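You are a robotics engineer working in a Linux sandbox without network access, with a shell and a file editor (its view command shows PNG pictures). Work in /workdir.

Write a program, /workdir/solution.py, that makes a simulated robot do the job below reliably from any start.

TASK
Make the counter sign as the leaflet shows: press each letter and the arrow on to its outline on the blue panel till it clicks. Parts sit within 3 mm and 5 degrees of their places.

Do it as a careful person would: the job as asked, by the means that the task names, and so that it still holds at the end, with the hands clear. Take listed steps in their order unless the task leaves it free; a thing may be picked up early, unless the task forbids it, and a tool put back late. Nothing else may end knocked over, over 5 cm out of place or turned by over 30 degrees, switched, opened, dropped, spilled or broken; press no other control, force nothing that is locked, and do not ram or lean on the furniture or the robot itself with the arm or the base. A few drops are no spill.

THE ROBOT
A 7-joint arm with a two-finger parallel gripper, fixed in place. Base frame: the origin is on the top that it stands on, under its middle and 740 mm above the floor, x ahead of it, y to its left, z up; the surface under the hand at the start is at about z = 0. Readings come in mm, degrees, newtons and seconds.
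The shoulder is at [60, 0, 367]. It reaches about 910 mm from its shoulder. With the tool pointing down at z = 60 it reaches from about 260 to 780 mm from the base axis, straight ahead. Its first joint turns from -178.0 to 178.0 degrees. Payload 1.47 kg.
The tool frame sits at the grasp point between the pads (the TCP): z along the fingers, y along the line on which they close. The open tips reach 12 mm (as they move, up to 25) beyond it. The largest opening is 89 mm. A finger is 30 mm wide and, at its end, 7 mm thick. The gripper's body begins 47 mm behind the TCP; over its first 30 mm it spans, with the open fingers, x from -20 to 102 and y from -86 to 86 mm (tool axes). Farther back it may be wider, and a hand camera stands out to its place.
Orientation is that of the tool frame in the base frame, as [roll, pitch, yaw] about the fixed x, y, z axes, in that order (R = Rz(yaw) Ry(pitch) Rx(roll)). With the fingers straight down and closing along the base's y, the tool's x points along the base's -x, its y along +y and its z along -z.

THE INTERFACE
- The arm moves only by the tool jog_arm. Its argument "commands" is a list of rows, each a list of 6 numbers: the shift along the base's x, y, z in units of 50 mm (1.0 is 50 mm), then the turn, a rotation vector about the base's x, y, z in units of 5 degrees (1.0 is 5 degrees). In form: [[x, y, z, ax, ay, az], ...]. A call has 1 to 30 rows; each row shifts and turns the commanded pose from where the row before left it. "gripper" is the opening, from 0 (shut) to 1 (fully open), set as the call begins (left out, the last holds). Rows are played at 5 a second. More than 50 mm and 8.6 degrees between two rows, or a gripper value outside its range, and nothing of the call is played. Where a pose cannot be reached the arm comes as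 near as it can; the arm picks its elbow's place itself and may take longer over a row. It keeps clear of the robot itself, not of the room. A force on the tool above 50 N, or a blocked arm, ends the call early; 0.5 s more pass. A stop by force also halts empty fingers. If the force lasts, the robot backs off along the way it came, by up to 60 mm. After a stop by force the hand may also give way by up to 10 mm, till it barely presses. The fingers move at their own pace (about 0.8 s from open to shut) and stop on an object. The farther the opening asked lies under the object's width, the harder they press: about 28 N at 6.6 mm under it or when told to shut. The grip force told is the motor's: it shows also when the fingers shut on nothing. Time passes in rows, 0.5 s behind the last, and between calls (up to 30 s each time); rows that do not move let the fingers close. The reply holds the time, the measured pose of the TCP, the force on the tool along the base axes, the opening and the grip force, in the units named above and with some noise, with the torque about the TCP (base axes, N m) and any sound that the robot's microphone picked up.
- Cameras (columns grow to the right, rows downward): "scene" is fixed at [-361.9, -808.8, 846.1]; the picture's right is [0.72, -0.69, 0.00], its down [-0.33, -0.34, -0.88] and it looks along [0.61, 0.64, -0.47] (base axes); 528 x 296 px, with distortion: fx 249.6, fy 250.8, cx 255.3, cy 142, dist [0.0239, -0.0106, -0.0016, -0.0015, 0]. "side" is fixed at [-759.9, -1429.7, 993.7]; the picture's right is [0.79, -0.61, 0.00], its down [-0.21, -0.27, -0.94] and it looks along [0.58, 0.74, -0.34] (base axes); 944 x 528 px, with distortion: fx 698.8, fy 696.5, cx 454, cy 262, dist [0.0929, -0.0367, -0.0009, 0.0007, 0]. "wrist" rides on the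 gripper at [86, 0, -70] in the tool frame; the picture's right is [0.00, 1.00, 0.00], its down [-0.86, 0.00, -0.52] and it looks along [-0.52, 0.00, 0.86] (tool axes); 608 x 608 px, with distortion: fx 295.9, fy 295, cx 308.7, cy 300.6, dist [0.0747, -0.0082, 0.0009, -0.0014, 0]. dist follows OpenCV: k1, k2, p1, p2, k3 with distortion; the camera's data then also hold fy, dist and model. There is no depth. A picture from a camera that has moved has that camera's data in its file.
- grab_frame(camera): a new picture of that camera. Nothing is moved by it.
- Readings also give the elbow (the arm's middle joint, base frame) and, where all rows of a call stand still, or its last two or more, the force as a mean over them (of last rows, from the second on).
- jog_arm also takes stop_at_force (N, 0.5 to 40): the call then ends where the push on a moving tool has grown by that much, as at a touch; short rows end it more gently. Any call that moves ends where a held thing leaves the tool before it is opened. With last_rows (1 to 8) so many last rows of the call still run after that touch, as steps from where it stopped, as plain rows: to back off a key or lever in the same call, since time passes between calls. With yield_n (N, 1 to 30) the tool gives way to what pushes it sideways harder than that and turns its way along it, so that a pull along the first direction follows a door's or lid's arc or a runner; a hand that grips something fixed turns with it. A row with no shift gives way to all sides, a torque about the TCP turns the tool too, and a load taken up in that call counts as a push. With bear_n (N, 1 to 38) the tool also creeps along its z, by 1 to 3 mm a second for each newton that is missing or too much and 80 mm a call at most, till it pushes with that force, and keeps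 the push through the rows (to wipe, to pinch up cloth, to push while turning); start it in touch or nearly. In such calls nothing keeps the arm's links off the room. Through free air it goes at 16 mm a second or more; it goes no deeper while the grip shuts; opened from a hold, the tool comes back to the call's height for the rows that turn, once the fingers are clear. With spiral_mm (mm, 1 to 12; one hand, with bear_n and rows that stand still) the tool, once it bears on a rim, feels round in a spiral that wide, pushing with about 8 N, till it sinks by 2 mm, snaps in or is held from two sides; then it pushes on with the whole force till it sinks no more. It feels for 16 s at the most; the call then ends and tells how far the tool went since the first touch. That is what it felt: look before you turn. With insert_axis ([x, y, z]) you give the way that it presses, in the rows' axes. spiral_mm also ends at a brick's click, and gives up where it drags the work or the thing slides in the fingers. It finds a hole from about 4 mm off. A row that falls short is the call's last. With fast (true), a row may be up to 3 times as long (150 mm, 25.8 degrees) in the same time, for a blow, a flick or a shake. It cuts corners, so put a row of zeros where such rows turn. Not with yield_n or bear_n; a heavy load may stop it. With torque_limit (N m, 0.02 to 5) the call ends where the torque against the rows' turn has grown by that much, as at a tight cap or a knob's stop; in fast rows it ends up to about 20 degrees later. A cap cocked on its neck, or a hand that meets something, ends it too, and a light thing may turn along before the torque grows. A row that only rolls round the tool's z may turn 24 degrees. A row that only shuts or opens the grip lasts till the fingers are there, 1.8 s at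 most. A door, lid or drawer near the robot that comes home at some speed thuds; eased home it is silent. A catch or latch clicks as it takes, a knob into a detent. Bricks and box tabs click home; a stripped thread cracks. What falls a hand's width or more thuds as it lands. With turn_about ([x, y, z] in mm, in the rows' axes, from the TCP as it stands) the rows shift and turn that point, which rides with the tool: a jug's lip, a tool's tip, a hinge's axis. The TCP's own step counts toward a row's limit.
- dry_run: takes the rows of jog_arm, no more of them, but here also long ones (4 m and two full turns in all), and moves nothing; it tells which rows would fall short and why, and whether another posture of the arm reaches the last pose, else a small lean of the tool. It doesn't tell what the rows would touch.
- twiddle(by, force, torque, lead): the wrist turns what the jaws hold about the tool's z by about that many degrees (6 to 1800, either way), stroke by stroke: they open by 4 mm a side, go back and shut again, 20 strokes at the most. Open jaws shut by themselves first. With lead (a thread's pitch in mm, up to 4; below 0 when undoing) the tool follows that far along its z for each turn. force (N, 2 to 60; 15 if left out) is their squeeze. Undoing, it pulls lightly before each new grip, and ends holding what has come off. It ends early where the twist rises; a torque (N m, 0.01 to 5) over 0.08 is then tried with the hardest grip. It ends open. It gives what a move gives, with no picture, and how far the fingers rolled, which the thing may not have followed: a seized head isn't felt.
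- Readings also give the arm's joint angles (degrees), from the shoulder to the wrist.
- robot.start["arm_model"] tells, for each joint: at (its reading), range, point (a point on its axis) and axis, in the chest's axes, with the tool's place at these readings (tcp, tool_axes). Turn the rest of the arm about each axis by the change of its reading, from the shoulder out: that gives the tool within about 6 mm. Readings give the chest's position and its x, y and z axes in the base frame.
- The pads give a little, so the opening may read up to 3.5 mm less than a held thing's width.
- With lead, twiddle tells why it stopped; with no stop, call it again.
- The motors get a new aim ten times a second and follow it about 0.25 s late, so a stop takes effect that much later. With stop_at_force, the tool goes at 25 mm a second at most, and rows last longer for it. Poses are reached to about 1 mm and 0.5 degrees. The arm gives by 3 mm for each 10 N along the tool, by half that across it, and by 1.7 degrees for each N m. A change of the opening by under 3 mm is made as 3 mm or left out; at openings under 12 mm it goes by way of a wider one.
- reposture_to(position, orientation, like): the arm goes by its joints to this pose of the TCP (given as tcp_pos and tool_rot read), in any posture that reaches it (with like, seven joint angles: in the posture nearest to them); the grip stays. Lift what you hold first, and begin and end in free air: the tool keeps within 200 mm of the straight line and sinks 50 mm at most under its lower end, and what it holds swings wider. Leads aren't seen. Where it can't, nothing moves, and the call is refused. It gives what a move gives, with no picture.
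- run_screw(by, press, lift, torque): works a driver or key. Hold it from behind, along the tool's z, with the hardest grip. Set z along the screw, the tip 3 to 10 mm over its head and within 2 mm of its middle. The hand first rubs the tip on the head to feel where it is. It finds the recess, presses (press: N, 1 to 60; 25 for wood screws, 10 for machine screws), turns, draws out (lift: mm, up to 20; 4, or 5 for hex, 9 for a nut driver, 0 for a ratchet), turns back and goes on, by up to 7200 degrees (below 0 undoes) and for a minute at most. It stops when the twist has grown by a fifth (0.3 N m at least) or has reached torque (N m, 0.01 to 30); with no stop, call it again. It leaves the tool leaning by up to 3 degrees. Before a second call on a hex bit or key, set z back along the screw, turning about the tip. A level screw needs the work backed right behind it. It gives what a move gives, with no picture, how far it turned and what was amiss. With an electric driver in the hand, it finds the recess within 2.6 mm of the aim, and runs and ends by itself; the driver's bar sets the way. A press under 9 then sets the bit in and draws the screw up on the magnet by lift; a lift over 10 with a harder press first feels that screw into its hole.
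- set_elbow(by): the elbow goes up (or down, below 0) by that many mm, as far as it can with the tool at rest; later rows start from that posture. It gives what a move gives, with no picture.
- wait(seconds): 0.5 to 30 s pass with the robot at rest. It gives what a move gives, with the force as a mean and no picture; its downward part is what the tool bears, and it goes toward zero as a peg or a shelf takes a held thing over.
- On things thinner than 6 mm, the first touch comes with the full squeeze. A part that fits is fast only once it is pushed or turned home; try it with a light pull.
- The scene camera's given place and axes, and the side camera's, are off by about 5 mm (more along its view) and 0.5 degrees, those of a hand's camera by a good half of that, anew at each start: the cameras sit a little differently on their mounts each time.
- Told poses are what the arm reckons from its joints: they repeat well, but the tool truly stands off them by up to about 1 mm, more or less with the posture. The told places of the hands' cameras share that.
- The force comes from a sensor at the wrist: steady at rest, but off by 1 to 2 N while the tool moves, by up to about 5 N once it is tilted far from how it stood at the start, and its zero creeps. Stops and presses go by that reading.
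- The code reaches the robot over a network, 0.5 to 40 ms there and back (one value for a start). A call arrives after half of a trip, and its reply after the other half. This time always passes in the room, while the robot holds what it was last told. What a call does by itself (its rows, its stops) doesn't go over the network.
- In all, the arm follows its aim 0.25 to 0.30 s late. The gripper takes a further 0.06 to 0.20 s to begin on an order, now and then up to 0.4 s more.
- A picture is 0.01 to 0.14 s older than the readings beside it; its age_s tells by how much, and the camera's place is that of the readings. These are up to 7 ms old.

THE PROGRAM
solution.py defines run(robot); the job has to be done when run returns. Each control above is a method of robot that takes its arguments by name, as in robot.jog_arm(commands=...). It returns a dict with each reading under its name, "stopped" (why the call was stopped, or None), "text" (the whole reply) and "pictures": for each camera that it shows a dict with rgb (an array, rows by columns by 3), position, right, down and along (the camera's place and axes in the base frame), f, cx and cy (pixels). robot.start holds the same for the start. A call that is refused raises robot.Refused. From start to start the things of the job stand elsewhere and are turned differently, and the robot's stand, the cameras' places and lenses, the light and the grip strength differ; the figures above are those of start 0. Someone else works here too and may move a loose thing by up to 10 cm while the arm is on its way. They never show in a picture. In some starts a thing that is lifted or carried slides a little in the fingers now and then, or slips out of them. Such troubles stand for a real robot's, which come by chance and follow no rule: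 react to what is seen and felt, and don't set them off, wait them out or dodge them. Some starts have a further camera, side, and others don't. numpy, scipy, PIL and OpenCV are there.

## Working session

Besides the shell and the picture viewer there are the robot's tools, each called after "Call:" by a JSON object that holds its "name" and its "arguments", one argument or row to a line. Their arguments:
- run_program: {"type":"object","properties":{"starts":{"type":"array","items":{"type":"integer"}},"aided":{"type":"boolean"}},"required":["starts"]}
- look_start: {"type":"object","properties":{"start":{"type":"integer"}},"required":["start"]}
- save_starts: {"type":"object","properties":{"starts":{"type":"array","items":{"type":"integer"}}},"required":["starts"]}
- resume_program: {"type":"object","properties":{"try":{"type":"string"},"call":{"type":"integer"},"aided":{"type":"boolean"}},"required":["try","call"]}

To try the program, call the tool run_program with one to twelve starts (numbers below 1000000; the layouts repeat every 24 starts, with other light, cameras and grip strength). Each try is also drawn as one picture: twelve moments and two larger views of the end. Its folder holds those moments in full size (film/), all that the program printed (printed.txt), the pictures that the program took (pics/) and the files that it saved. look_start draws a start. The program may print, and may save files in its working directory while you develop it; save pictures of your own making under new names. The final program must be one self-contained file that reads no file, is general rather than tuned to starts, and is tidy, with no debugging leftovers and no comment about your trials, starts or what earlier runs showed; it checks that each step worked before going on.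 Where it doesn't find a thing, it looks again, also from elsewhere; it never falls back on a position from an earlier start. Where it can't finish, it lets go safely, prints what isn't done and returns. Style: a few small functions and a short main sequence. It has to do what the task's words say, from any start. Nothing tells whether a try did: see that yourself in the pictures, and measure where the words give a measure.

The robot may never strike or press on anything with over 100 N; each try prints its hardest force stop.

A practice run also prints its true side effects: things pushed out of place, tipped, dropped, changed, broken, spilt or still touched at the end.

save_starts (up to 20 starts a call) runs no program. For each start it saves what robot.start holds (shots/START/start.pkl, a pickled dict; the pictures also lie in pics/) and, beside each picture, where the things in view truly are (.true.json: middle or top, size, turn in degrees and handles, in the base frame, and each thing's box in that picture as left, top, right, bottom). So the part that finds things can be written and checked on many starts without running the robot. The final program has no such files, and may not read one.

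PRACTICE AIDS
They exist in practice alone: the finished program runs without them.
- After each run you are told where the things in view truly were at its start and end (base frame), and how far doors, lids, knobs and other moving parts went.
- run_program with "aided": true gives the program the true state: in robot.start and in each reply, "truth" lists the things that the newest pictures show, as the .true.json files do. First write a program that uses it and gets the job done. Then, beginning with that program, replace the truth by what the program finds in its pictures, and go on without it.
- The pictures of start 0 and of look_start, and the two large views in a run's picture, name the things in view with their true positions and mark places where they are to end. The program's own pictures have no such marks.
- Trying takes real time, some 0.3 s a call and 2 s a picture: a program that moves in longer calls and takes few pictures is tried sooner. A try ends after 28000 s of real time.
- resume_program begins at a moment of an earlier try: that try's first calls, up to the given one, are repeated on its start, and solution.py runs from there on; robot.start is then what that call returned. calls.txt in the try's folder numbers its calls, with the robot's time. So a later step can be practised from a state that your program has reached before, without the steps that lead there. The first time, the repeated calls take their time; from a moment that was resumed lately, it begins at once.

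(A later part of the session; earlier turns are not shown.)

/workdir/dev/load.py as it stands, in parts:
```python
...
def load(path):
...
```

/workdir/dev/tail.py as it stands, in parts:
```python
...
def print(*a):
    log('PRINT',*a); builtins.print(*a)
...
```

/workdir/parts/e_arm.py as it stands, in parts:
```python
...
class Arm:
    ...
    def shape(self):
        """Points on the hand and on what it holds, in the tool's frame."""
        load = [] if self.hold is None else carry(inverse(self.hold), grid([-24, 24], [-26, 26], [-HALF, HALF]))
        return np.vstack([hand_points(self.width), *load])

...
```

```bash
cd /workdir && sed -n 1030,1343p solution.py
```

```text
    def inspect(self, point, wanted):
        """Look from close by at the table round a point."""
        view = self.view(np.array([*point[:2], BOARD_TOP + HALF]))
        if view is not None:
            self.scan(view, NEAR, wanted)

    def candidates(self, name):
        """The loose parts of this shape, those near the last place of work first."""
        return sorted((part for part in self.loose if part.name == name),
                      key=lambda part: (part.match < LIKELY, np.linalg.norm(part.place[:3, 3] - self.arm.focus)))

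    def places_to_look(self, name):
        for _ in range(2):
            yield from (part.place[:3, 3] for part in self.candidates(name))
            yield from (self.arm.focus, self.arm.focus, self.panel[:3, 3])
            yield from (part.place[:3, 3] for part in list(self.loose) if not part.near)
            for radius, way in product((250, 420), range(0, 360, 45)):
                yield carry(self.panel @ spin(z=way), [radius, 0, 0])

    def find(self, name):
        """A loose part of this shape, seen from close by."""
        found, places = [part for part in self.candidates(name)[:1] if part.near], self.places_to_look(name)
        while not found:
            point = next(places, None)
            if point is None:
                raise Trouble("it is not to be found")
            self.inspect(point, name)
            found = [part for part in self.candidates(name) if part.near]
        return found[0]

    def seat(self):
        """Where the next part is to sit."""
        return self.panel @ seat(self.done)

    def effort(self, tool, width, spared=None):
        """The cost of coming down to a pose among all that is surely on the bench, but for one part."""
        others = [part for part in self.loose if part is not spared and (part.near or part.match > SURE)]
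        return effort(tool, width, others + seated_parts(self.panel, self.done), self.panel, self.leaflet)

    def free_points(self):
        """Points on the bare table where a part can be laid down and comfortably picked up again, near ones first."""
        points = CHART_POINTS[::8, ::8][ndimage.distance_transform_edt(self.bare > 0.5)[::8, ::8] * CELL > 70]
        radii = np.linalg.norm((points - SHOULDER)[:, :2], axis=1)
        beside = box_distance(carry(inverse(self.panel), points), (*-PANEL_HALF, -50), (*PANEL_HALF, 50))
        points = points[(radii > 300) & (radii < 620) & (beside > 70) & (leaflet_distance(points, self.leaflet) > 150)]
        for part in self.loose:
            points = points[np.linalg.norm(points - part.place[:3, 3], axis=1) > 90]
        return sorted(points, key=lambda point: np.linalg.norm(point - self.arm.tool[:3, 3]))


# ---------------------------------------------------------------- the work

SET_GAPE = 7.0              # how much the fingers open to let go
HIGH_HOVER, LOW_HOVER = CARRY - PANEL_TOP, STUD + 4
STANDING = 80.0             # a height that clears a part on its edge
LOW_PUSH = 26.0             # a height that meets a part on its edge and clears one that lies
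GIVE = np.array([0.15, 0.15, 0.3, 1.7, 1.7, 0])     # of the arm, in mm a newton and degrees a newton metre


def choose_pinch(bench, part, tried):
    """The best pinch for taking a part: one that can also seat it or, if its back is up, turn it over."""
    def cost(pinch):
        taking = bench.effort(part.place @ pinch.tool, pinch.width + GAPE, part)
        if taking == np.inf:
            return taking
        if tilt(part.place) > 90:
            onward = min([35, *(cost + (tilt(place @ pinch.tool @ FLIP) / 25) ** 2
                                for place, cost in tippings(part.name, pinch.tool, pinch.width))])
        else:
            onward = min(bench.effort(bench.seat() @ pinch.tool, pinch.width + SET_GAPE, part) + 0.5 * pinch.cost, 7)
        repeats = sum(abs(wrap(pinch.turn - turn)) < 20 for turn in tried)
        return taking + pinch.cost + onward + 2 * repeats + turning(bench.arm.tool, part.place @ pinch.tool)

    return cheapest(((pinch, cost(pinch)) for pinch in holds_for(part)), "there is no way to take hold of it")


def crest(part):
    """How high a part that stands on its edge is, over its middle."""
    rim = carry(part.place, along_loops(SHAPES[part.name][:1], 1, 0)[0])
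    return rim[np.linalg.norm((rim - part.place[:3, 3])[:, :2], axis=1) < 12, 2].max()


def topple(bench, part, height):
    """Push a part that stands on its edge over on to its back, with the fingertips at this height."""
    arm, facing = bench.arm, unit(part.place[:3, 2] * (1, 1, 0))
    before, behind = shift(*32 * facing), shift(*-10 * facing)
    tool = cheapest(((tool, cost + bench.effort(before @ tool, 0) + bench.effort(behind @ tool, 0, part)
                      + 10 * abs(tool[:3, 0] @ facing)) for tool, cost in pokes((*part.place[:2, 3], height))),
                    "there is no way to lay it flat")
    bench.loose = [other for other in bench.loose if other is not part]
    arm.rise(STANDING)
    arm.grip(0)
    arm.travel(shift(z=STANDING - height) @ before @ tool, bench.leaflet)
    if not arm.descend(before @ tool, STANDING - height, 4, 4):
        arm.line(behind @ tool, 4, stop_at_force=4)
    arm.line(shift(z=30) @ arm.tool)


def approach(bench, name, tried):
    """Hover over a part until a picture confirms where it lies; gives the part and the pinch."""
    arm, sightings = bench.arm, 0
    for _ in range(8):
        part = bench.find(name)
        arm.focus = part.place[:3, 3]
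        if slant(part.place) > 70:
            topple(bench, part, max(crest(part) - 9, LOW_PUSH))
            raise Trouble("it stood on its edge")
        pinch = choose_pinch(bench, part, tried)
        above = shift(z=HOVER) @ part.place @ pinch.tool
        tried.append(pinch.turn)
        if sightings and close(arm.tool, above, 15, 9):
            return part, pinch
        arm.travel(above, bench.leaflet)
        if sightings > 1:
            return part, pinch
        tried.pop()
        arm.grip(max(pinch.width + GAPE, 62))
        seen = name_part(arm.look(), part.place[:3, 3], kin(name), [part])
        if seen.name == name and seen.match > LIKELY:
            part.place, sightings = seen.place, sightings + 1
        else:
            part.near, sightings = False, 0
    raise Trouble("it does not stay where it is seen")


def pick(bench, name, tried):
    """Take a part of this shape and lift it; `tried` collects the turns of the pinches used."""
    arm = bench.arm
    part, pinch = approach(bench, name, tried)
    grasp = part.place @ pinch.tool
    if len(tried) == 1:
        bench.source = part.place[:3, 3]
    if not arm.reaches([grasp]):
        raise Trouble("it is out of reach")
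    arm.line(shift(z=30) @ grasp, gripper=(pinch.width + GAPE) / OPEN)
    arm.grip(pinch.width + GAPE)
    if arm.descend(grasp, 27, 4, 5):
        arm.line(shift(z=1) @ arm.tool)
    if not close(arm.tool, grasp, 7, 5):
        raise Trouble("the fingers met something beside it")
    arm.grip(0)
    if abs(arm.width - pinch.width) > 7 or arm.width < 8:
        arm.grip(max(arm.width, pinch.width) + SET_GAPE)
        raise Trouble("the fingers did not close on it")
    arm.hold = inverse(part.place) @ arm.tool
    bench.loose.remove(part)
    arm.rise(CARRY)


def measure_hold(arm, view, name):
    """See how the part sits in the fingers now."""
    expected = Part(name, arm.tool @ inverse(arm.hold), 1)
    place, match = fit_part(view, name, expected.place, 6)
    if match < SURE:
        part = name_part(view, expected.place[:3, 3], [name], [expected])
        place, match = max((place, match + 0.05), (part.place, part.match), key=lambda fit: fit[1])
    if match < 0.5:
        raise Trouble("it is not seen in the fingers")
    arm.hold = inverse(place) @ arm.tool


def line_up(bench, name):
    """Bring the held part just over its studs, by pictures that show both."""
    arm, height = bench.arm, HIGH_HOVER
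    for _ in range(8):
        goal = bench.seat() @ arm.hold
        if bench.effort(goal, arm.width + SET_GAPE) == np.inf:
            raise Trouble("it cannot be seated as it is held")
        arm.travel(shift(z=height) @ goal, bench.leaflet)
        view = arm.look()
        measure_hold(arm, view, name)
        if not bench.track_panel(view):
            arm.rise(CARRY)
            bench.see_panel()
        if height == LOW_HOVER and close(goal, bench.seat() @ arm.hold, 2, 2):
            return
        height = LOW_HOVER if close(goal, bench.seat() @ arm.hold, 7, 7) else HIGH_HOVER
        if height == HIGH_HOVER:
            arm.rise(CARRY - 2)
    raise Trouble("it could not be lined up with its outline")


def set_on_studs(bench, name):
    """Lower the held part on to its studs, feeling for them if need be, and let go."""
    arm = bench.arm
    line_up(bench, name)
    goal = bench.seat() @ arm.hold
    arm.line(shift(z=LOW_HOVER - 1) @ goal)
    arm.descend(shift(z=-1.5) @ goal, LOW_HOVER, 1.5, 8)
    if (arm.tool - goal)[2, 3] > STUD - 2.3:
        arm.play(3 * [arm.tool], bear_n=9, spiral_mm=3, insert_axis=[0, 0, -1])
    if (arm.tool - goal)[2, 3] > STUD - 2.3:
        raise Trouble("it did not go on to its studs")
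    arm.grip(arm.width + SET_GAPE)
    arm.line(shift(z=HOVER) @ arm.tool)


def on_seat(bench, view, step):
    """Whether a picture shows a step's part on its outline, face up."""
    name, place = STEPS[step][0], bench.panel @ seat(step)
    part = solid_part(view, name, *fit_part(view, name, place, 3))
    x, y, z, *turns = untwist(inverse(place) @ part.place)
    return part.match > 0.45 and np.hypot(x, y) < 3 and z < 5 and np.linalg.norm(turns) < 6


def press(bench):
    """Press the middle of the part with the shut fingertips, harder and harder, till it clicks."""
    arm, clicks = bench.arm, bench.arm.clicks
    point = carry(bench.seat(), [0, 0, HALF])
    touch = cheapest(((tool, cost + effort(tool, 0, [], bench.panel, bench.leaflet) + turning(arm.tool, tool))
                      for tool, cost in pokes(point)), "there is no way to press it")
    arm.grip(0)
    arm.travel(shift(z=25) @ touch, bench.leaflet)
    arm.descend(shift(z=-1) @ touch, 22, 3, 5)
    for _ in range(25):
        if arm.clicks > clicks or abs((arm.tool - touch)[2, 3]) > 5:
            break
        # Giving way to side force and torque keeps the push straight and in the middle.
        torque = arm.torque + np.cross(arm.tool[:3, 3] - point, arm.force) / 1000
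        step = GIVE * (*arm.force[:2], -np.interp(arm.force[2], [0, 5, 37, 43], [4, 8, 8, 2.5]), *torque)
        if arm.play([shift(*point) @ twist(step * share) @ shift(*-point) @ arm.tool for share in (0.5, 1)]):
            break
    arm.line(shift(z=HOVER + 10) @ arm.tool)


def press_home(bench, clicks):
    """See that the part is on its outline, and press it unless more than `clicks` have been heard."""
    for _ in range(3):
        bench.arm.grip(OPEN)
        view = bench.arm.look()
        if not bench.track_panel(view):
            view = bench.see_panel()
        if not on_seat(bench, view, bench.done):
            raise Trouble("it does not sit on its studs")
        if bench.arm.clicks == clicks:
            press(bench)
        if bench.arm.clicks > clicks:
            return
    raise Trouble("it did not click")


def resting_ways(name, hold, width):
    """How a held part may be left on the table, with costs: flat or, if it is held by its back, tipped over."""
    ways = [(shift(z=HALF), 0)] if hold[2, 2] < 0 else [(shift(z=HALF) @ FLIP, 40), *tippings(name, hold, width)]
    return [(spin(z=yaw) @ place, cost) for (place, cost), yaw in product(ways, range(0, 360, 20))]


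def lay_down(bench, name):
    """Lay the held part on a free patch of the table, turning it face up if it can."""
    arm, points = bench.arm, bench.free_points()[:90:3]
    tools = ((shift(*point) @ place @ arm.hold, cost)
             for point, (place, cost) in product(points, resting_ways(name, arm.hold, arm.width)))
    goal = cheapest(((tool, cost + bench.effort(tool, arm.width + GAPE) + gap(arm.tool, tool)[0] / 300
                      + turning(arm.tool, tool)) for tool, cost in tools), "there is no room to lay it down")
    arm.travel(shift(z=CARRY) @ goal, bench.leaflet)
    arm.descend(shift(z=-4) @ goal, CARRY, 4, 4)
    place = arm.tool @ inverse(arm.hold)
    arm.grip(arm.width + GAPE)
    if slant(place) > 60:
        topple(bench, Part(name, place, 1), LOW_PUSH)


def recover(bench, name):
    """After trouble: lay down what the hand holds, lift the hand clear, and see how things lie there."""
    arm = bench.arm
    for tries_left in (3, 2, 1, 0):
        try:
            if arm.hold is not None and tries_left > 1:
                arm.rise(CARRY)
                lay_down(bench, name)
            elif arm.hold is not None:
                arm.line(shift(z=-lowest(arm.tool, arm.shape())) @ arm.tool, 4, stop_at_force=4)
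                arm.grip(arm.width + GAPE)
            arm.rise(CARRY + 20)
            return bench.inspect(arm.focus, name)
        except Trouble as trouble:
            print(f"{name}: {trouble}")


def fit_step(bench, name):
    """Get the next part home, trying again after any trouble."""
    tried, bench.viewed, bench.arm.focus = [], [], bench.source
    for _ in range(12):
        try:
            pick(bench, name, tried)
            clicks = bench.arm.clicks
            set_on_studs(bench, name)
            return press_home(bench, clicks)
        except Trouble as trouble:
            print(f"{name}: {trouble}")
            recover(bench, name)
    raise Trouble(f"{name} could not be fitted")


def check_sign(bench):
    """Draw the hand back and see that every part is on its outline."""
    view = bench.see_panel()
    missing = [name for step, (name, _, _) in enumerate(STEPS) if not on_seat(bench, view, step)]
    if missing:
        raise Trouble(f"{', '.join(missing)} not seen in place")


def run(robot):
    bench = Bench(Arm(robot))
    try:
        bench.survey()
        for name, _, _ in STEPS:
            fit_step(bench, name)
            bench.done += 1
        check_sign(bench)
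        print("The sign is made: all parts have clicked home.")
    except Trouble as trouble:
        left = ", ".join(name for name, _, _ in STEPS[bench.done:])
        print(f"Stopped: {trouble}. Not done: {left or 'the last check'}.")
```

```bash
cd /workdir && sed -n 153,420p runs/024_start1209/calls.txt | cut -c1-200 | awk '{printf "%s | ", $0} END {print ""}' | cut -c1-7000; ls runs/024_start1209/pics | head -100; ls dev shots | head -120
```

```text
153 230.2 s jog_arm | 154 232.4 s jog_arm | 155 233.3 s jog_arm | 156 234.5 s jog_arm | 157 235.7 s jog_arm | 158 235.7 s grab_frame | 159 238.0 s jog_arm | 160 238.0 s dry_run | 161 238.8 s jog_arm | 162 241.4 s jog_arm | 163 242.4 s jog_arm | 164 243.3 s jog_arm | 165 244.3 s jog_arm | 166 245.3 s jog_arm | 167 246.3 s jog_arm | 168 247.6 s jog_arm | 169 249.1 s dry_run | 170 250.9 s jog_arm | 171 252.6 s jog_arm | 172 254.0 s jog_arm | 173 254.0 s grab_frame | 174 254.7 s dry_run | 175 255.8 s jog_arm | 176 256.6 s jog_arm | 177 258.8 s jog_arm | 178 260.5 s jog_arm | 179 261.8 s jog_arm | 180 261.9 s dry_run | 181 264.2 s jog_arm | 182 264.2 s grab_frame | 183 264.4 s dry_run | 184 265.3 s jog_arm | 185 265.3 s grab_frame | 186 266.2 s jog_arm | 187 268.4 s jog_arm | 188 269.4 s jog_arm | 189 270.6 s jog_arm | 190 272.4 s jog_arm | 191 272.4 s grab_frame | 192 274.4 s jog_arm | 193 274.4 s dry_run | 194 275.6 s jog_arm | 195 278.2 s jog_arm | 196 279.2 s jog_arm | 197 280.2 s jog_arm | 198 281.2 s jog_arm | 199 282.1 s jog_arm | 200 283.1 s jog_arm | 201 284.1 s jog_arm | 202 285.5 s jog_arm | 203 287.1 s jog_arm | 204 287.1 s dry_run | 205 289.3 s jog_arm | 206 289.3 s grab_frame | 207 291.4 s dry_run | 208 293.6 s jog_arm | 209 294.8 s jog_arm | 210 294.8 s grab_frame | 211 295.3 s dry_run | 212 296.3 s jog_arm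 | 213 297.1 s jog_arm | 214 299.2 s jog_arm | 215 301.0 s jog_arm | 216 302.3 s jog_arm | 217 302.3 s dry_run | 218 304.5 s jog_arm | 219 306.2 s jog_arm | 220 307.5 s set_elbow | 221 307.6 s grab_frame | 222 307.7 s dry_run | 223 308.5 s jog_arm | 224 308.5 s grab_frame | 225 309.4 s jog_arm | 226 311.8 s jog_arm | 227 313.4 s jog_arm | 228 314.5 s jog_arm | 229 315.9 s jog_arm | 230 315.9 s grab_frame | 231 317.9 s jog_arm | 232 318.0 s dry_run | 233 319.2 s jog_arm | 234 321.8 s jog_arm | 235 322.7 s jog_arm | 236 323.7 s jog_arm | 237 324.7 s jog_arm | 238 325.7 s jog_arm | 239 326.6 s jog_arm | 240 327.6 s jog_arm | 241 328.6 s jog_arm | 242 329.6 s jog_arm | 243 330.9 s jog_arm | 244 332.6 s dry_run | 245 334.6 s jog_arm | 246 336.4 s jog_arm | 247 338.0 s jog_arm | 248 338.0 s grab_frame | 249 339.1 s dry_run | 250 340.1 s jog_arm | 251 340.8 s jog_arm | 252 343.0 s jog_arm | 253 344.7 s jog_arm | 254 345.9 s jog_arm | 255 345.9 s dry_run | 256 348.1 s jog_arm | 257 350.3 s jog_arm | 258 350.3 s grab_frame | 259 350.5 s dry_run | 260 351.4 s jog_arm | 261 351.4 s grab_frame | 262 352.3 s jog_arm | 263 354.6 s jog_arm | 264 355.6 s jog_arm | 265 356.8 s jog_arm | 266 358.1 s jog_arm | 267 358.2 s grab_frame | 268 360.4 s jog_arm | 269 360.4 s dry_run | 270 361.4 s jog_arm | 271 363.9 s jog_arm | 272 364.9 s jog_arm | 273 365.9 s jog_arm | 274 366.9 s jog_arm | 275 367.8 s jog_arm | 276 368.8 s jog_arm | 277 369.8 s jog_arm | 278 370.8 s jog_arm | 279 372.1 s jog_arm | 280 372.6 s dry_run | 281 374.0 s jog_arm | 282 375.6 s jog_arm | 283 375.6 s grab_frame | 284 376.6 s dry_run | 285 377.6 s jog_arm | 286 378.4 s jog_arm | 287 380.6 s jog_arm | 288 382.3 s jog_arm | 289 383.4 s jog_arm | 290 383.5 s dry_run | 291 385.5 s jog_arm | 292 387.2 s jog_arm | 293 387.3 s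 grab_frame | 294 387.8 s dry_run | 295 388.6 s jog_arm | 296 388.6 s grab_frame | 297 390.0 s jog_arm | 298 392.5 s jog_arm | 299 394.0 s jog_arm | 300 395.2 s jog_arm | 301 396.4 s jog_arm | 302 396.4 s grab_frame | 303 398.4 s jog_arm | 304 398.5 s dry_run | 305 400.4 s jog_arm | 306 402.2 s jog_arm | 307 404.9 s jog_arm | 308 405.9 s jog_arm | 309 406.8 s jog_arm | 310 407.8 s jog_arm | 311 408.8 s jog_arm | 312 409.8 s jog_arm | 313 410.7 s jog_arm | 314 412.1 s jog_arm | 315 413.7 s jog_arm | 316 413.8 s dry_run | 317 415.0 s jog_arm | 318 415.0 s grab_frame | 
000_scene.json
000_scene.png
000_side.json
000_side.png
000_wrist.json
000_wrist.png
003_wrist.json
003_wrist.png
006_wrist.json
006_wrist.png
008_wrist.json
008_wrist.png
011_wrist.json
011_wrist.png
016_wrist.json
016_wrist.png
021_wrist.json
021_wrist.png
027_wrist.json
027_wrist.png
031_wrist.json
031_wrist.png
038_wrist.json
038_wrist.png
051_wrist.json
051_wrist.png
054_wrist.json
054_wrist.png
061_wrist.json
061_wrist.png
083_wrist.json
083_wrist.png
093_wrist.json
093_wrist.png
096_wrist.json
096_wrist.png
103_wrist.json
103_wrist.png
121_wrist.json
121_wrist.png
126_wrist.json
126_wrist.png
136_wrist.json
136_wrist.png
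139_wrist.json
139_wrist.png
147_wrist.json
147_wrist.png
162_wrist.json
162_wrist.png
173_wrist.json
173_wrist.png
177_wrist.json
177_wrist.png
183_wrist.json
183_wrist.png
199_wrist.json
199_wrist.png
209_wrist.json
209_wrist.png
212_wrist.json
212_wrist.png
219_wrist.json
219_wrist.png
235_wrist.json
235_wrist.png
239_wrist.json
239_wrist.png
251_wrist.json
251_wrist.png
254_wrist.json
254_wrist.png
261_wrist.json
261_wrist.png
280_wrist.json
280_wrist.png
291_wrist.json
291_wrist.png
294_wrist.json
294_wrist.png
300_wrist.json
300_wrist.png
317_wrist.json
317_wrist.png
327_wrist.json
327_wrist.png
331_wrist.json
331_wrist.png
337_wrist.json
337_wrist.png
354_wrist.json
354_wrist.png
dev:
base.py
build.sh
cam.py
e1.py
e2.py
e3.py
e4.py
faces.py
final.sh
fitpanel.py
held.py
hook.py
joints.py
kin.py
layouts.py
lib.py
load.py
mc.py
mont.py
old
onestep.py
phantom.py
plan.py
press.py
presstail.py
score.py
shots.py
spoil.py
tail.py

shots:
0
1
10
11
12
13
14
15
16
17
18
19
2
20
21
22
23
3
4
5
6
7
8
9
```

```bash
cd /workdir && python3 -c "
from PIL import Image
import glob
fs=sorted(glob.glob('runs/024_start1209/film/*.png'))
ims=[Image.open(f) for f in fs]
print(ims[0].size)
W,H=ims[0].size
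box=(int(W*0.40),int(H*0.35),int(W*0.76),int(H*0.92))
cs=[i.crop(box).resize((400,int(400*(box[3]-box[1])/(box[2]-box[0]))),Image.LANCZOS) for i in ims]
w,h=cs[0].size
m=Image.new('RGB',(4*w,3*h))
for k,c in enumerate(cs): m.paste(c,((k%4)*w,(k//4)*h))
m.save('/tmp/m1209.png')
"
python3 - <<'E'
import json,glob
for f in glob.glob('/workdir/shots/9/pics/*.true.json'):
    d=json.load(open(f))
    t=d if isinstance(d,list) else d.get('things',d)
    for x in t:
        if 'leaflet' in json.dumps(x): print(f,x)
E
```

```text
(640, 400)
/workdir/shots/9/pics/000_wrist.true.json {'name': 'counter sign leaflet', 'centre': [307.0, -239.0, 133.0], 'size': [420.0, 193.0, 265.0], 'yaw': 126.0, 'tilt': 0, 'foot_top_z': [0.0, 265.0], 'box': [350, -19, 629, 432]}
/workdir/shots/9/pics/000_side.true.json {'name': 'counter sign leaflet', 'centre': [307.0, -239.0, 133.0], 'size': [420.0, 193.0, 265.0], 'yaw': 126.0, 'tilt': 0, 'foot_top_z': [0.0, 265.0], 'box': [485, 242, 604, 393]}
/workdir/shots/9/pics/000_scene.true.json {'name': 'counter sign leaflet', 'centre': [307.0, -239.0, 133.0], 'size': [420.0, 193.0, 265.0], 'yaw': 126.0, 'tilt': 0, 'foot_top_z': [0.0, 265.0], 'box': [310, 158, 385, 223]}
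```

View /tmp/m1209.png

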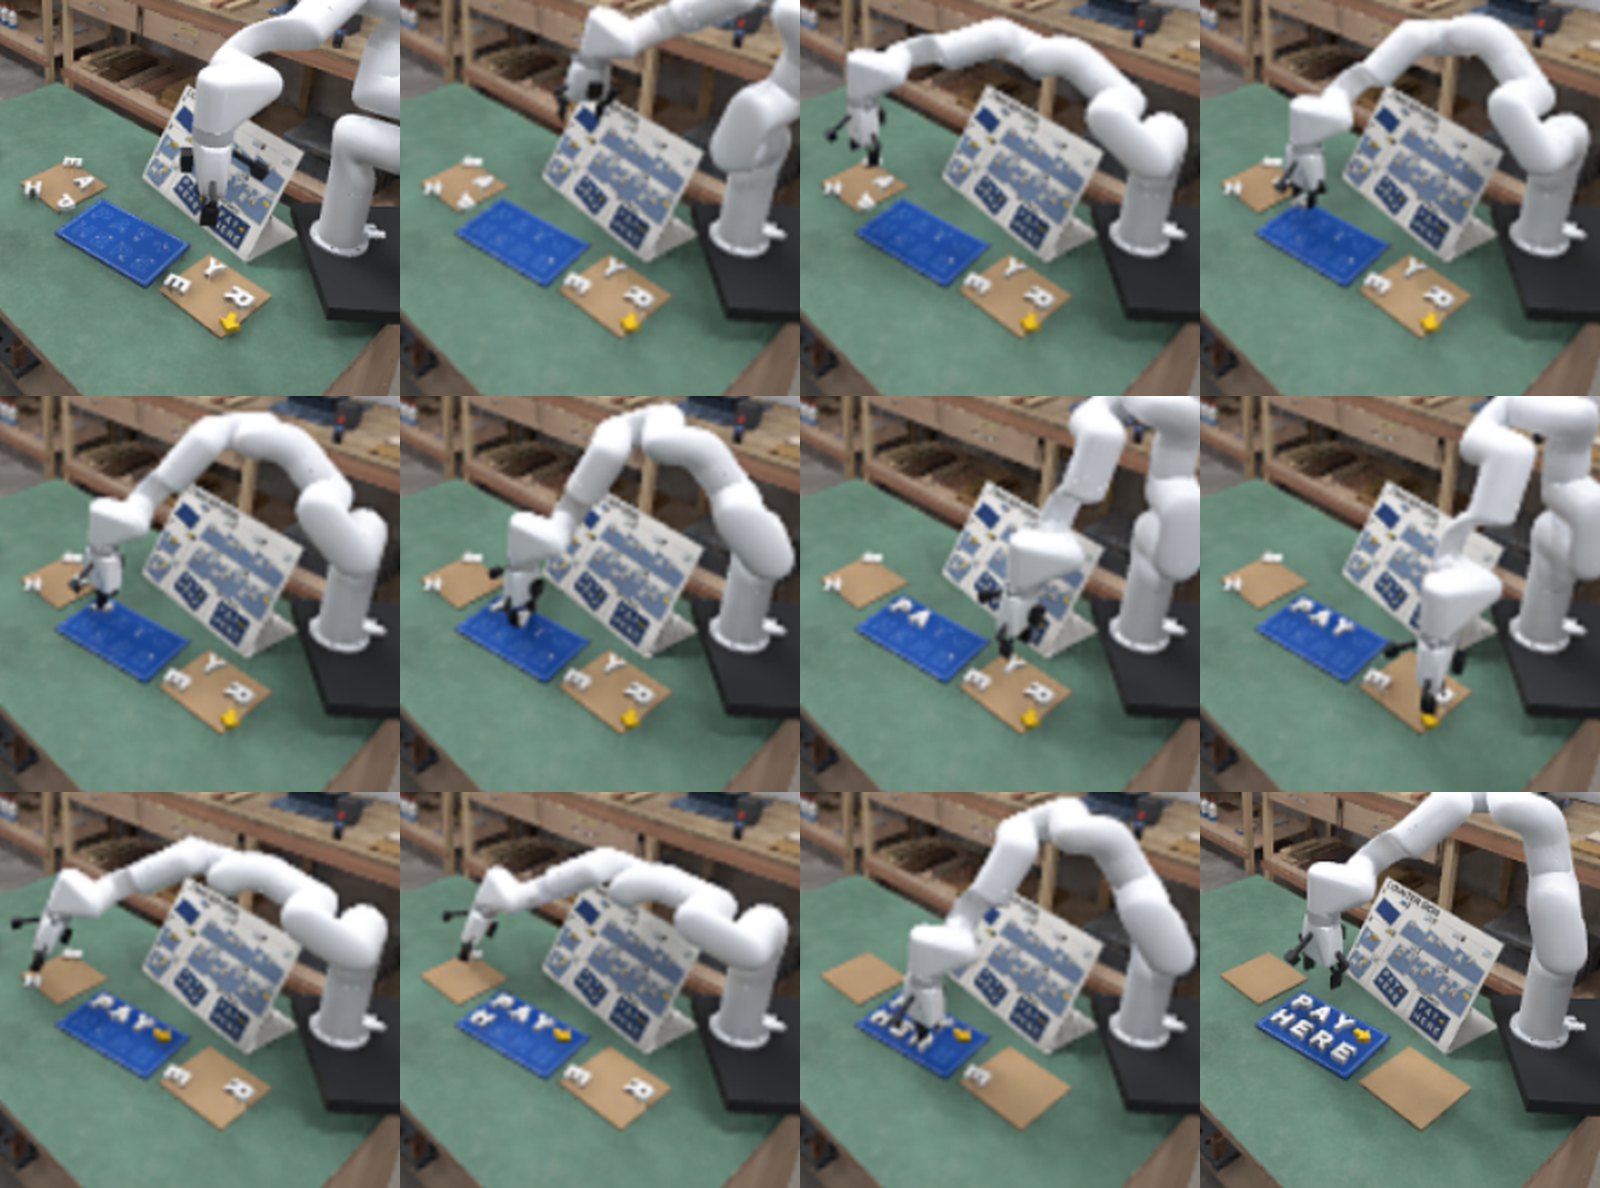

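Call:
{"name": "save_starts", "arguments": {
  "starts": [1209]
}}

```text
shots/1209: start.pkl, pics/000_scene.true.json, pics/000_wrist.true.json, pics/000_side.true.json
```

```bash
cd /workdir && python3 - <<'E'
import json,glob
for f in glob.glob('/workdir/shots/1209/pics/000_scene.true.json'):
    d=json.load(open(f))
    t=d if isinstance(d,list) else d.get('things',d)
    for x in t: print(x['name'],x['centre'],x['yaw'])
E
ls -d runs/*start81 runs/*start9 runs/*start33 runs/*start57 2>/dev/null; cat runs/024_start1211/printed.txt
```

```text
blue sign panel [559.0, -71.0, 9.0] 143.0
letter p [720.0, -197.0, 17.0] 34.0
letter a [670.0, -294.0, 17.0] 128.0
letter y [343.0, 33.0, 17.0] 141.0
sign arrow [322.0, 192.0, 17.0] 68.0
letter h [813.0, -252.0, 17.0] -175.0
letter e [716.0, -390.0, 17.0] 85.0
letter r [293.0, 121.0, 17.0] 49.0
letter e [428.0, 87.0, 17.0] 60.0
right letter board [343.0, 95.0, 5.0] 135.0
runs/006_start33
runs/012_start57
runs/013_start57
runs/020_start81
The sign is made: all parts have clicked home.
```

```bash
cd /workdir && python3 - <<'E'
import json,glob
for f in sorted(glob.glob('/workdir/shots/1209/pics/*.true.json')):
    d=json.load(open(f))
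    t=d if isinstance(d,list) else d.get('things',d)
    for x in t:
        if 'leaflet' in x['name'] or 'board' in x['name']: print(f[-22:],x['name'],x['centre'],x['yaw'])
E
cat runs/020_start81/printed.txt | head -80; diff <(sed -n '/^# -* the arm/,/^# -* planning/p' runs/020_start81/solution.py) <(sed -n '/^# -* the arm/,/^# -* planning/p' solution.py) | head -60
```

```text
cs/000_scene.true.json right letter board [343.0, 95.0, 5.0] 135.0
ics/000_side.true.json right letter board [343.0, 95.0, 5.0] 135.0
cs/000_wrist.true.json right letter board [343.0, 95.0, 5.0] 135.0
The sign is made: all parts have clicked home.
172c172,173
<         self.width, self.force, self.torque = reply["gripper_width"], np.array(reply["force"]), np.array(reply["moment"])
---
>         self.width = reply["gripper_width"]
>         self.force, self.torque = np.array(reply["force"]), np.array(reply["moment"])
```

View /workdir/runs/020_start81/film.png

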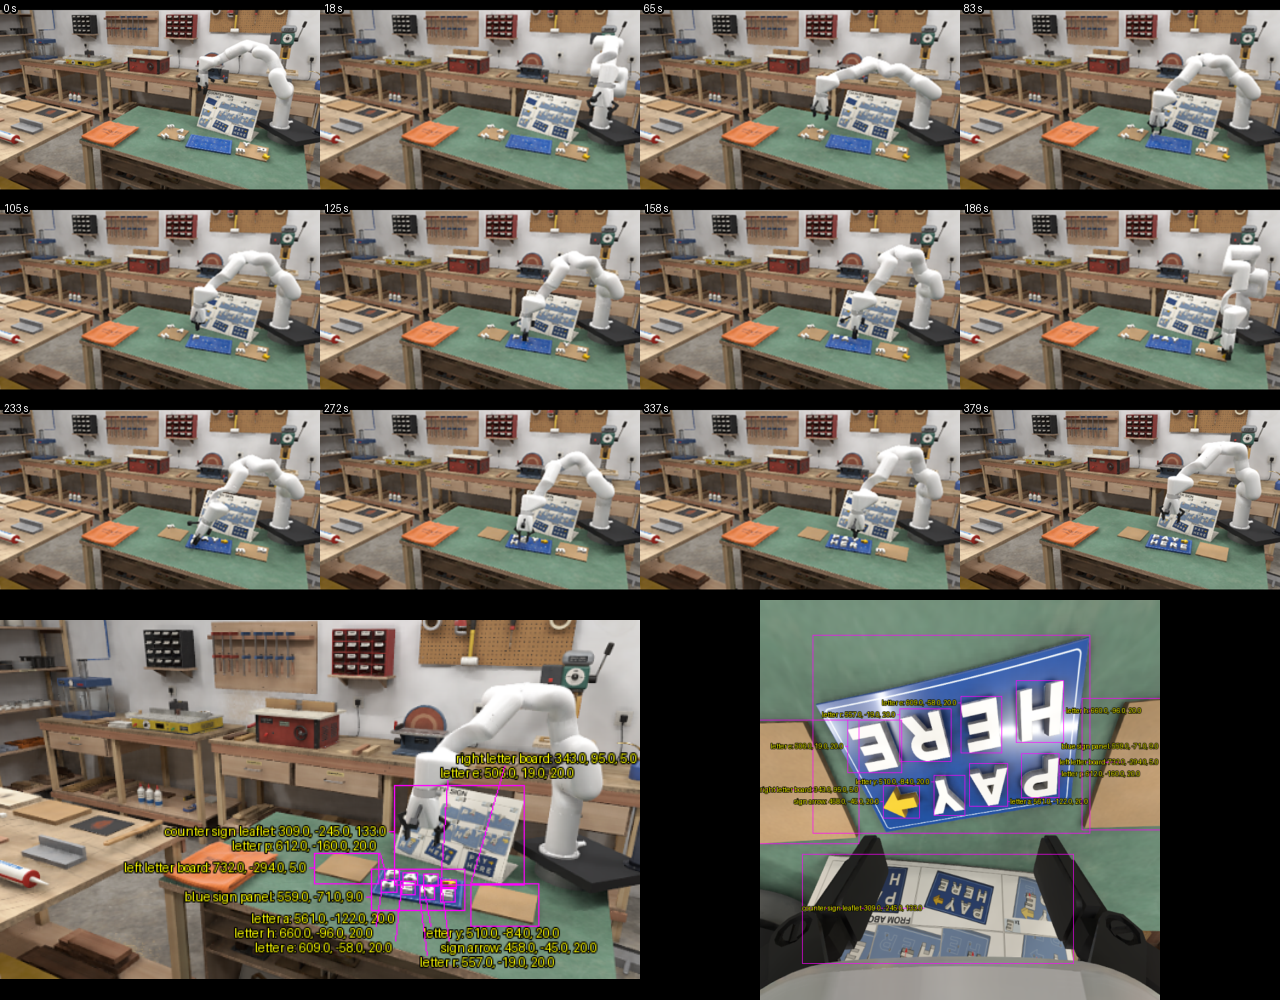

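```bash
cd /workdir && python3 - <<'E'
import cv2,glob,numpy as np
for run,box in (('020_start81',(0.62,0.42,0.85,0.72)),('024_start1209',(0.52,0.47,0.68,0.74))):
    fs=sorted(glob.glob(f'runs/{run}/film/*.png'))
    ims=[cv2.imread(f) for f in fs]
    H,W=ims[0].shape[:2]
    x0,y0,x1,y1=int(box[0]*W),int(box[1]*H),int(box[2]*W),int(box[3]*H)
    g=[cv2.GaussianBlur(cv2.cvtColor(i,cv2.COLOR_BGR2GRAY),(0,0),1.5) for i in ims]
    ref=g[2]
    mask=np.zeros_like(ref); mask[y0:y1,x0:x1]=255
    p=cv2.goodFeaturesToTrack(ref,60,0.02,4,mask=mask)
    print(run)
    for f,im in zip(fs,g):
        q,st,err=cv2.calcOpticalFlowPyrLK(ref,im,p,None,winSize=(11,11),maxLevel=1)
        ok=(st[:,0]==1)&(err[:,0]<8)
        d=(q-p)[ok,0]
        print(' ',f.split('/')[-1],ok.sum(),np.round(np.median(d,0),2))
E
```

```text
020_start81
  00_0s.png 43 [-0.08 -0.01]
  01_18s.png 48 [-0.08  0.02]
  02_65s.png 60 [0. 0.]
  03_83s.png 46 [-0.01  0.  ]
  04_105s.png 48 [-0.01  0.  ]
  05_125s.png 34 [-0.03  0.02]
  06_158s.png 34 [-0.05  0.02]
  07_186s.png 35 [-0.01 -0.01]
  08_233s.png 32 [-0.03  0.03]
  09_272s.png 31 [0.05 0.03]
  10_337s.png 36 [-0.04 -0.01]
  11_379s.png 34 [-0.02 -0.08]
024_start1209
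  00_0s.png 13 [-0.05  0.2 ]
  01_19s.png 48 [-0.05 -0.04]
  02_78s.png 60 [0. 0.]
  03_96s.png 49 [0.06 0.01]
  04_114s.png 54 [ 0.   -0.04]
  05_143s.png 39 [ 0.  -0.1]
  06_168s.png 17 [-0.12 -0.12]
  07_217s.png 22 [-0.04 -0.11]
  08_255s.png 48 [ 0.02 -0.01]
  09_299s.png 20 [0.11 0.01]
  10_369s.png 34 [ 0.02 -0.02]
  11_415s.png 42 [-0.03 -0.02]
```

Call:
{"name": "save_starts", "arguments": {
  "starts": [81]
}}

```text
shots/81: start.pkl, pics/000_scene.true.json, pics/000_wrist.true.json, pics/000_side.true.json
```

```bash
cd /workdir && grep -h -o '"name": "counter sign leaflet".\{0,160\}' shots/81/pics/*.true.json shots/1209/pics/*.true.json | head; python3 - <<'E'
import json,glob
for s in (81,):
  for f in sorted(glob.glob(f'/workdir/shots/{s}/pics/*.true.json')):
    d=json.load(open(f))
    t=d if isinstance(d,list) else d.get('things',d)
    for x in t:
        if 'leaflet' in x['name']: print(s,f[-22:],x['name'],x['centre'],x['yaw'])
E
```

```text
"name": "counter sign leaflet", "centre": [309.0, -245.0, 133.0], "size": [420.0, 193.0, 265.0], "yaw": 124.0, "tilt": 0, "foot_top_z": [0.0, 265.0], "box": [325, 132, 432, 218]}]}
"name": "counter sign leaflet", "centre": [309.0, -245.0, 133.0], "size": [420.0, 193.0, 265.0], "yaw": 124.0, "tilt": 0, "foot_top_z": [0.0, 265.0], "box": [533, 264, 667, 378]}]}
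"name": "counter sign leaflet", "centre": [309.0, -245.0, 133.0], "size": [420.0, 193.0, 265.0], "yaw": 124.0, "tilt": 0, "foot_top_z": [0.0, 265.0], "box": [333, -19, 629, 418]}]}
81 cs/000_scene.true.json counter sign leaflet [309.0, -245.0, 133.0] 124.0
81 ics/000_side.true.json counter sign leaflet [309.0, -245.0, 133.0] 124.0
81 cs/000_wrist.true.json counter sign leaflet [309.0, -245.0, 133.0] 124.0
```

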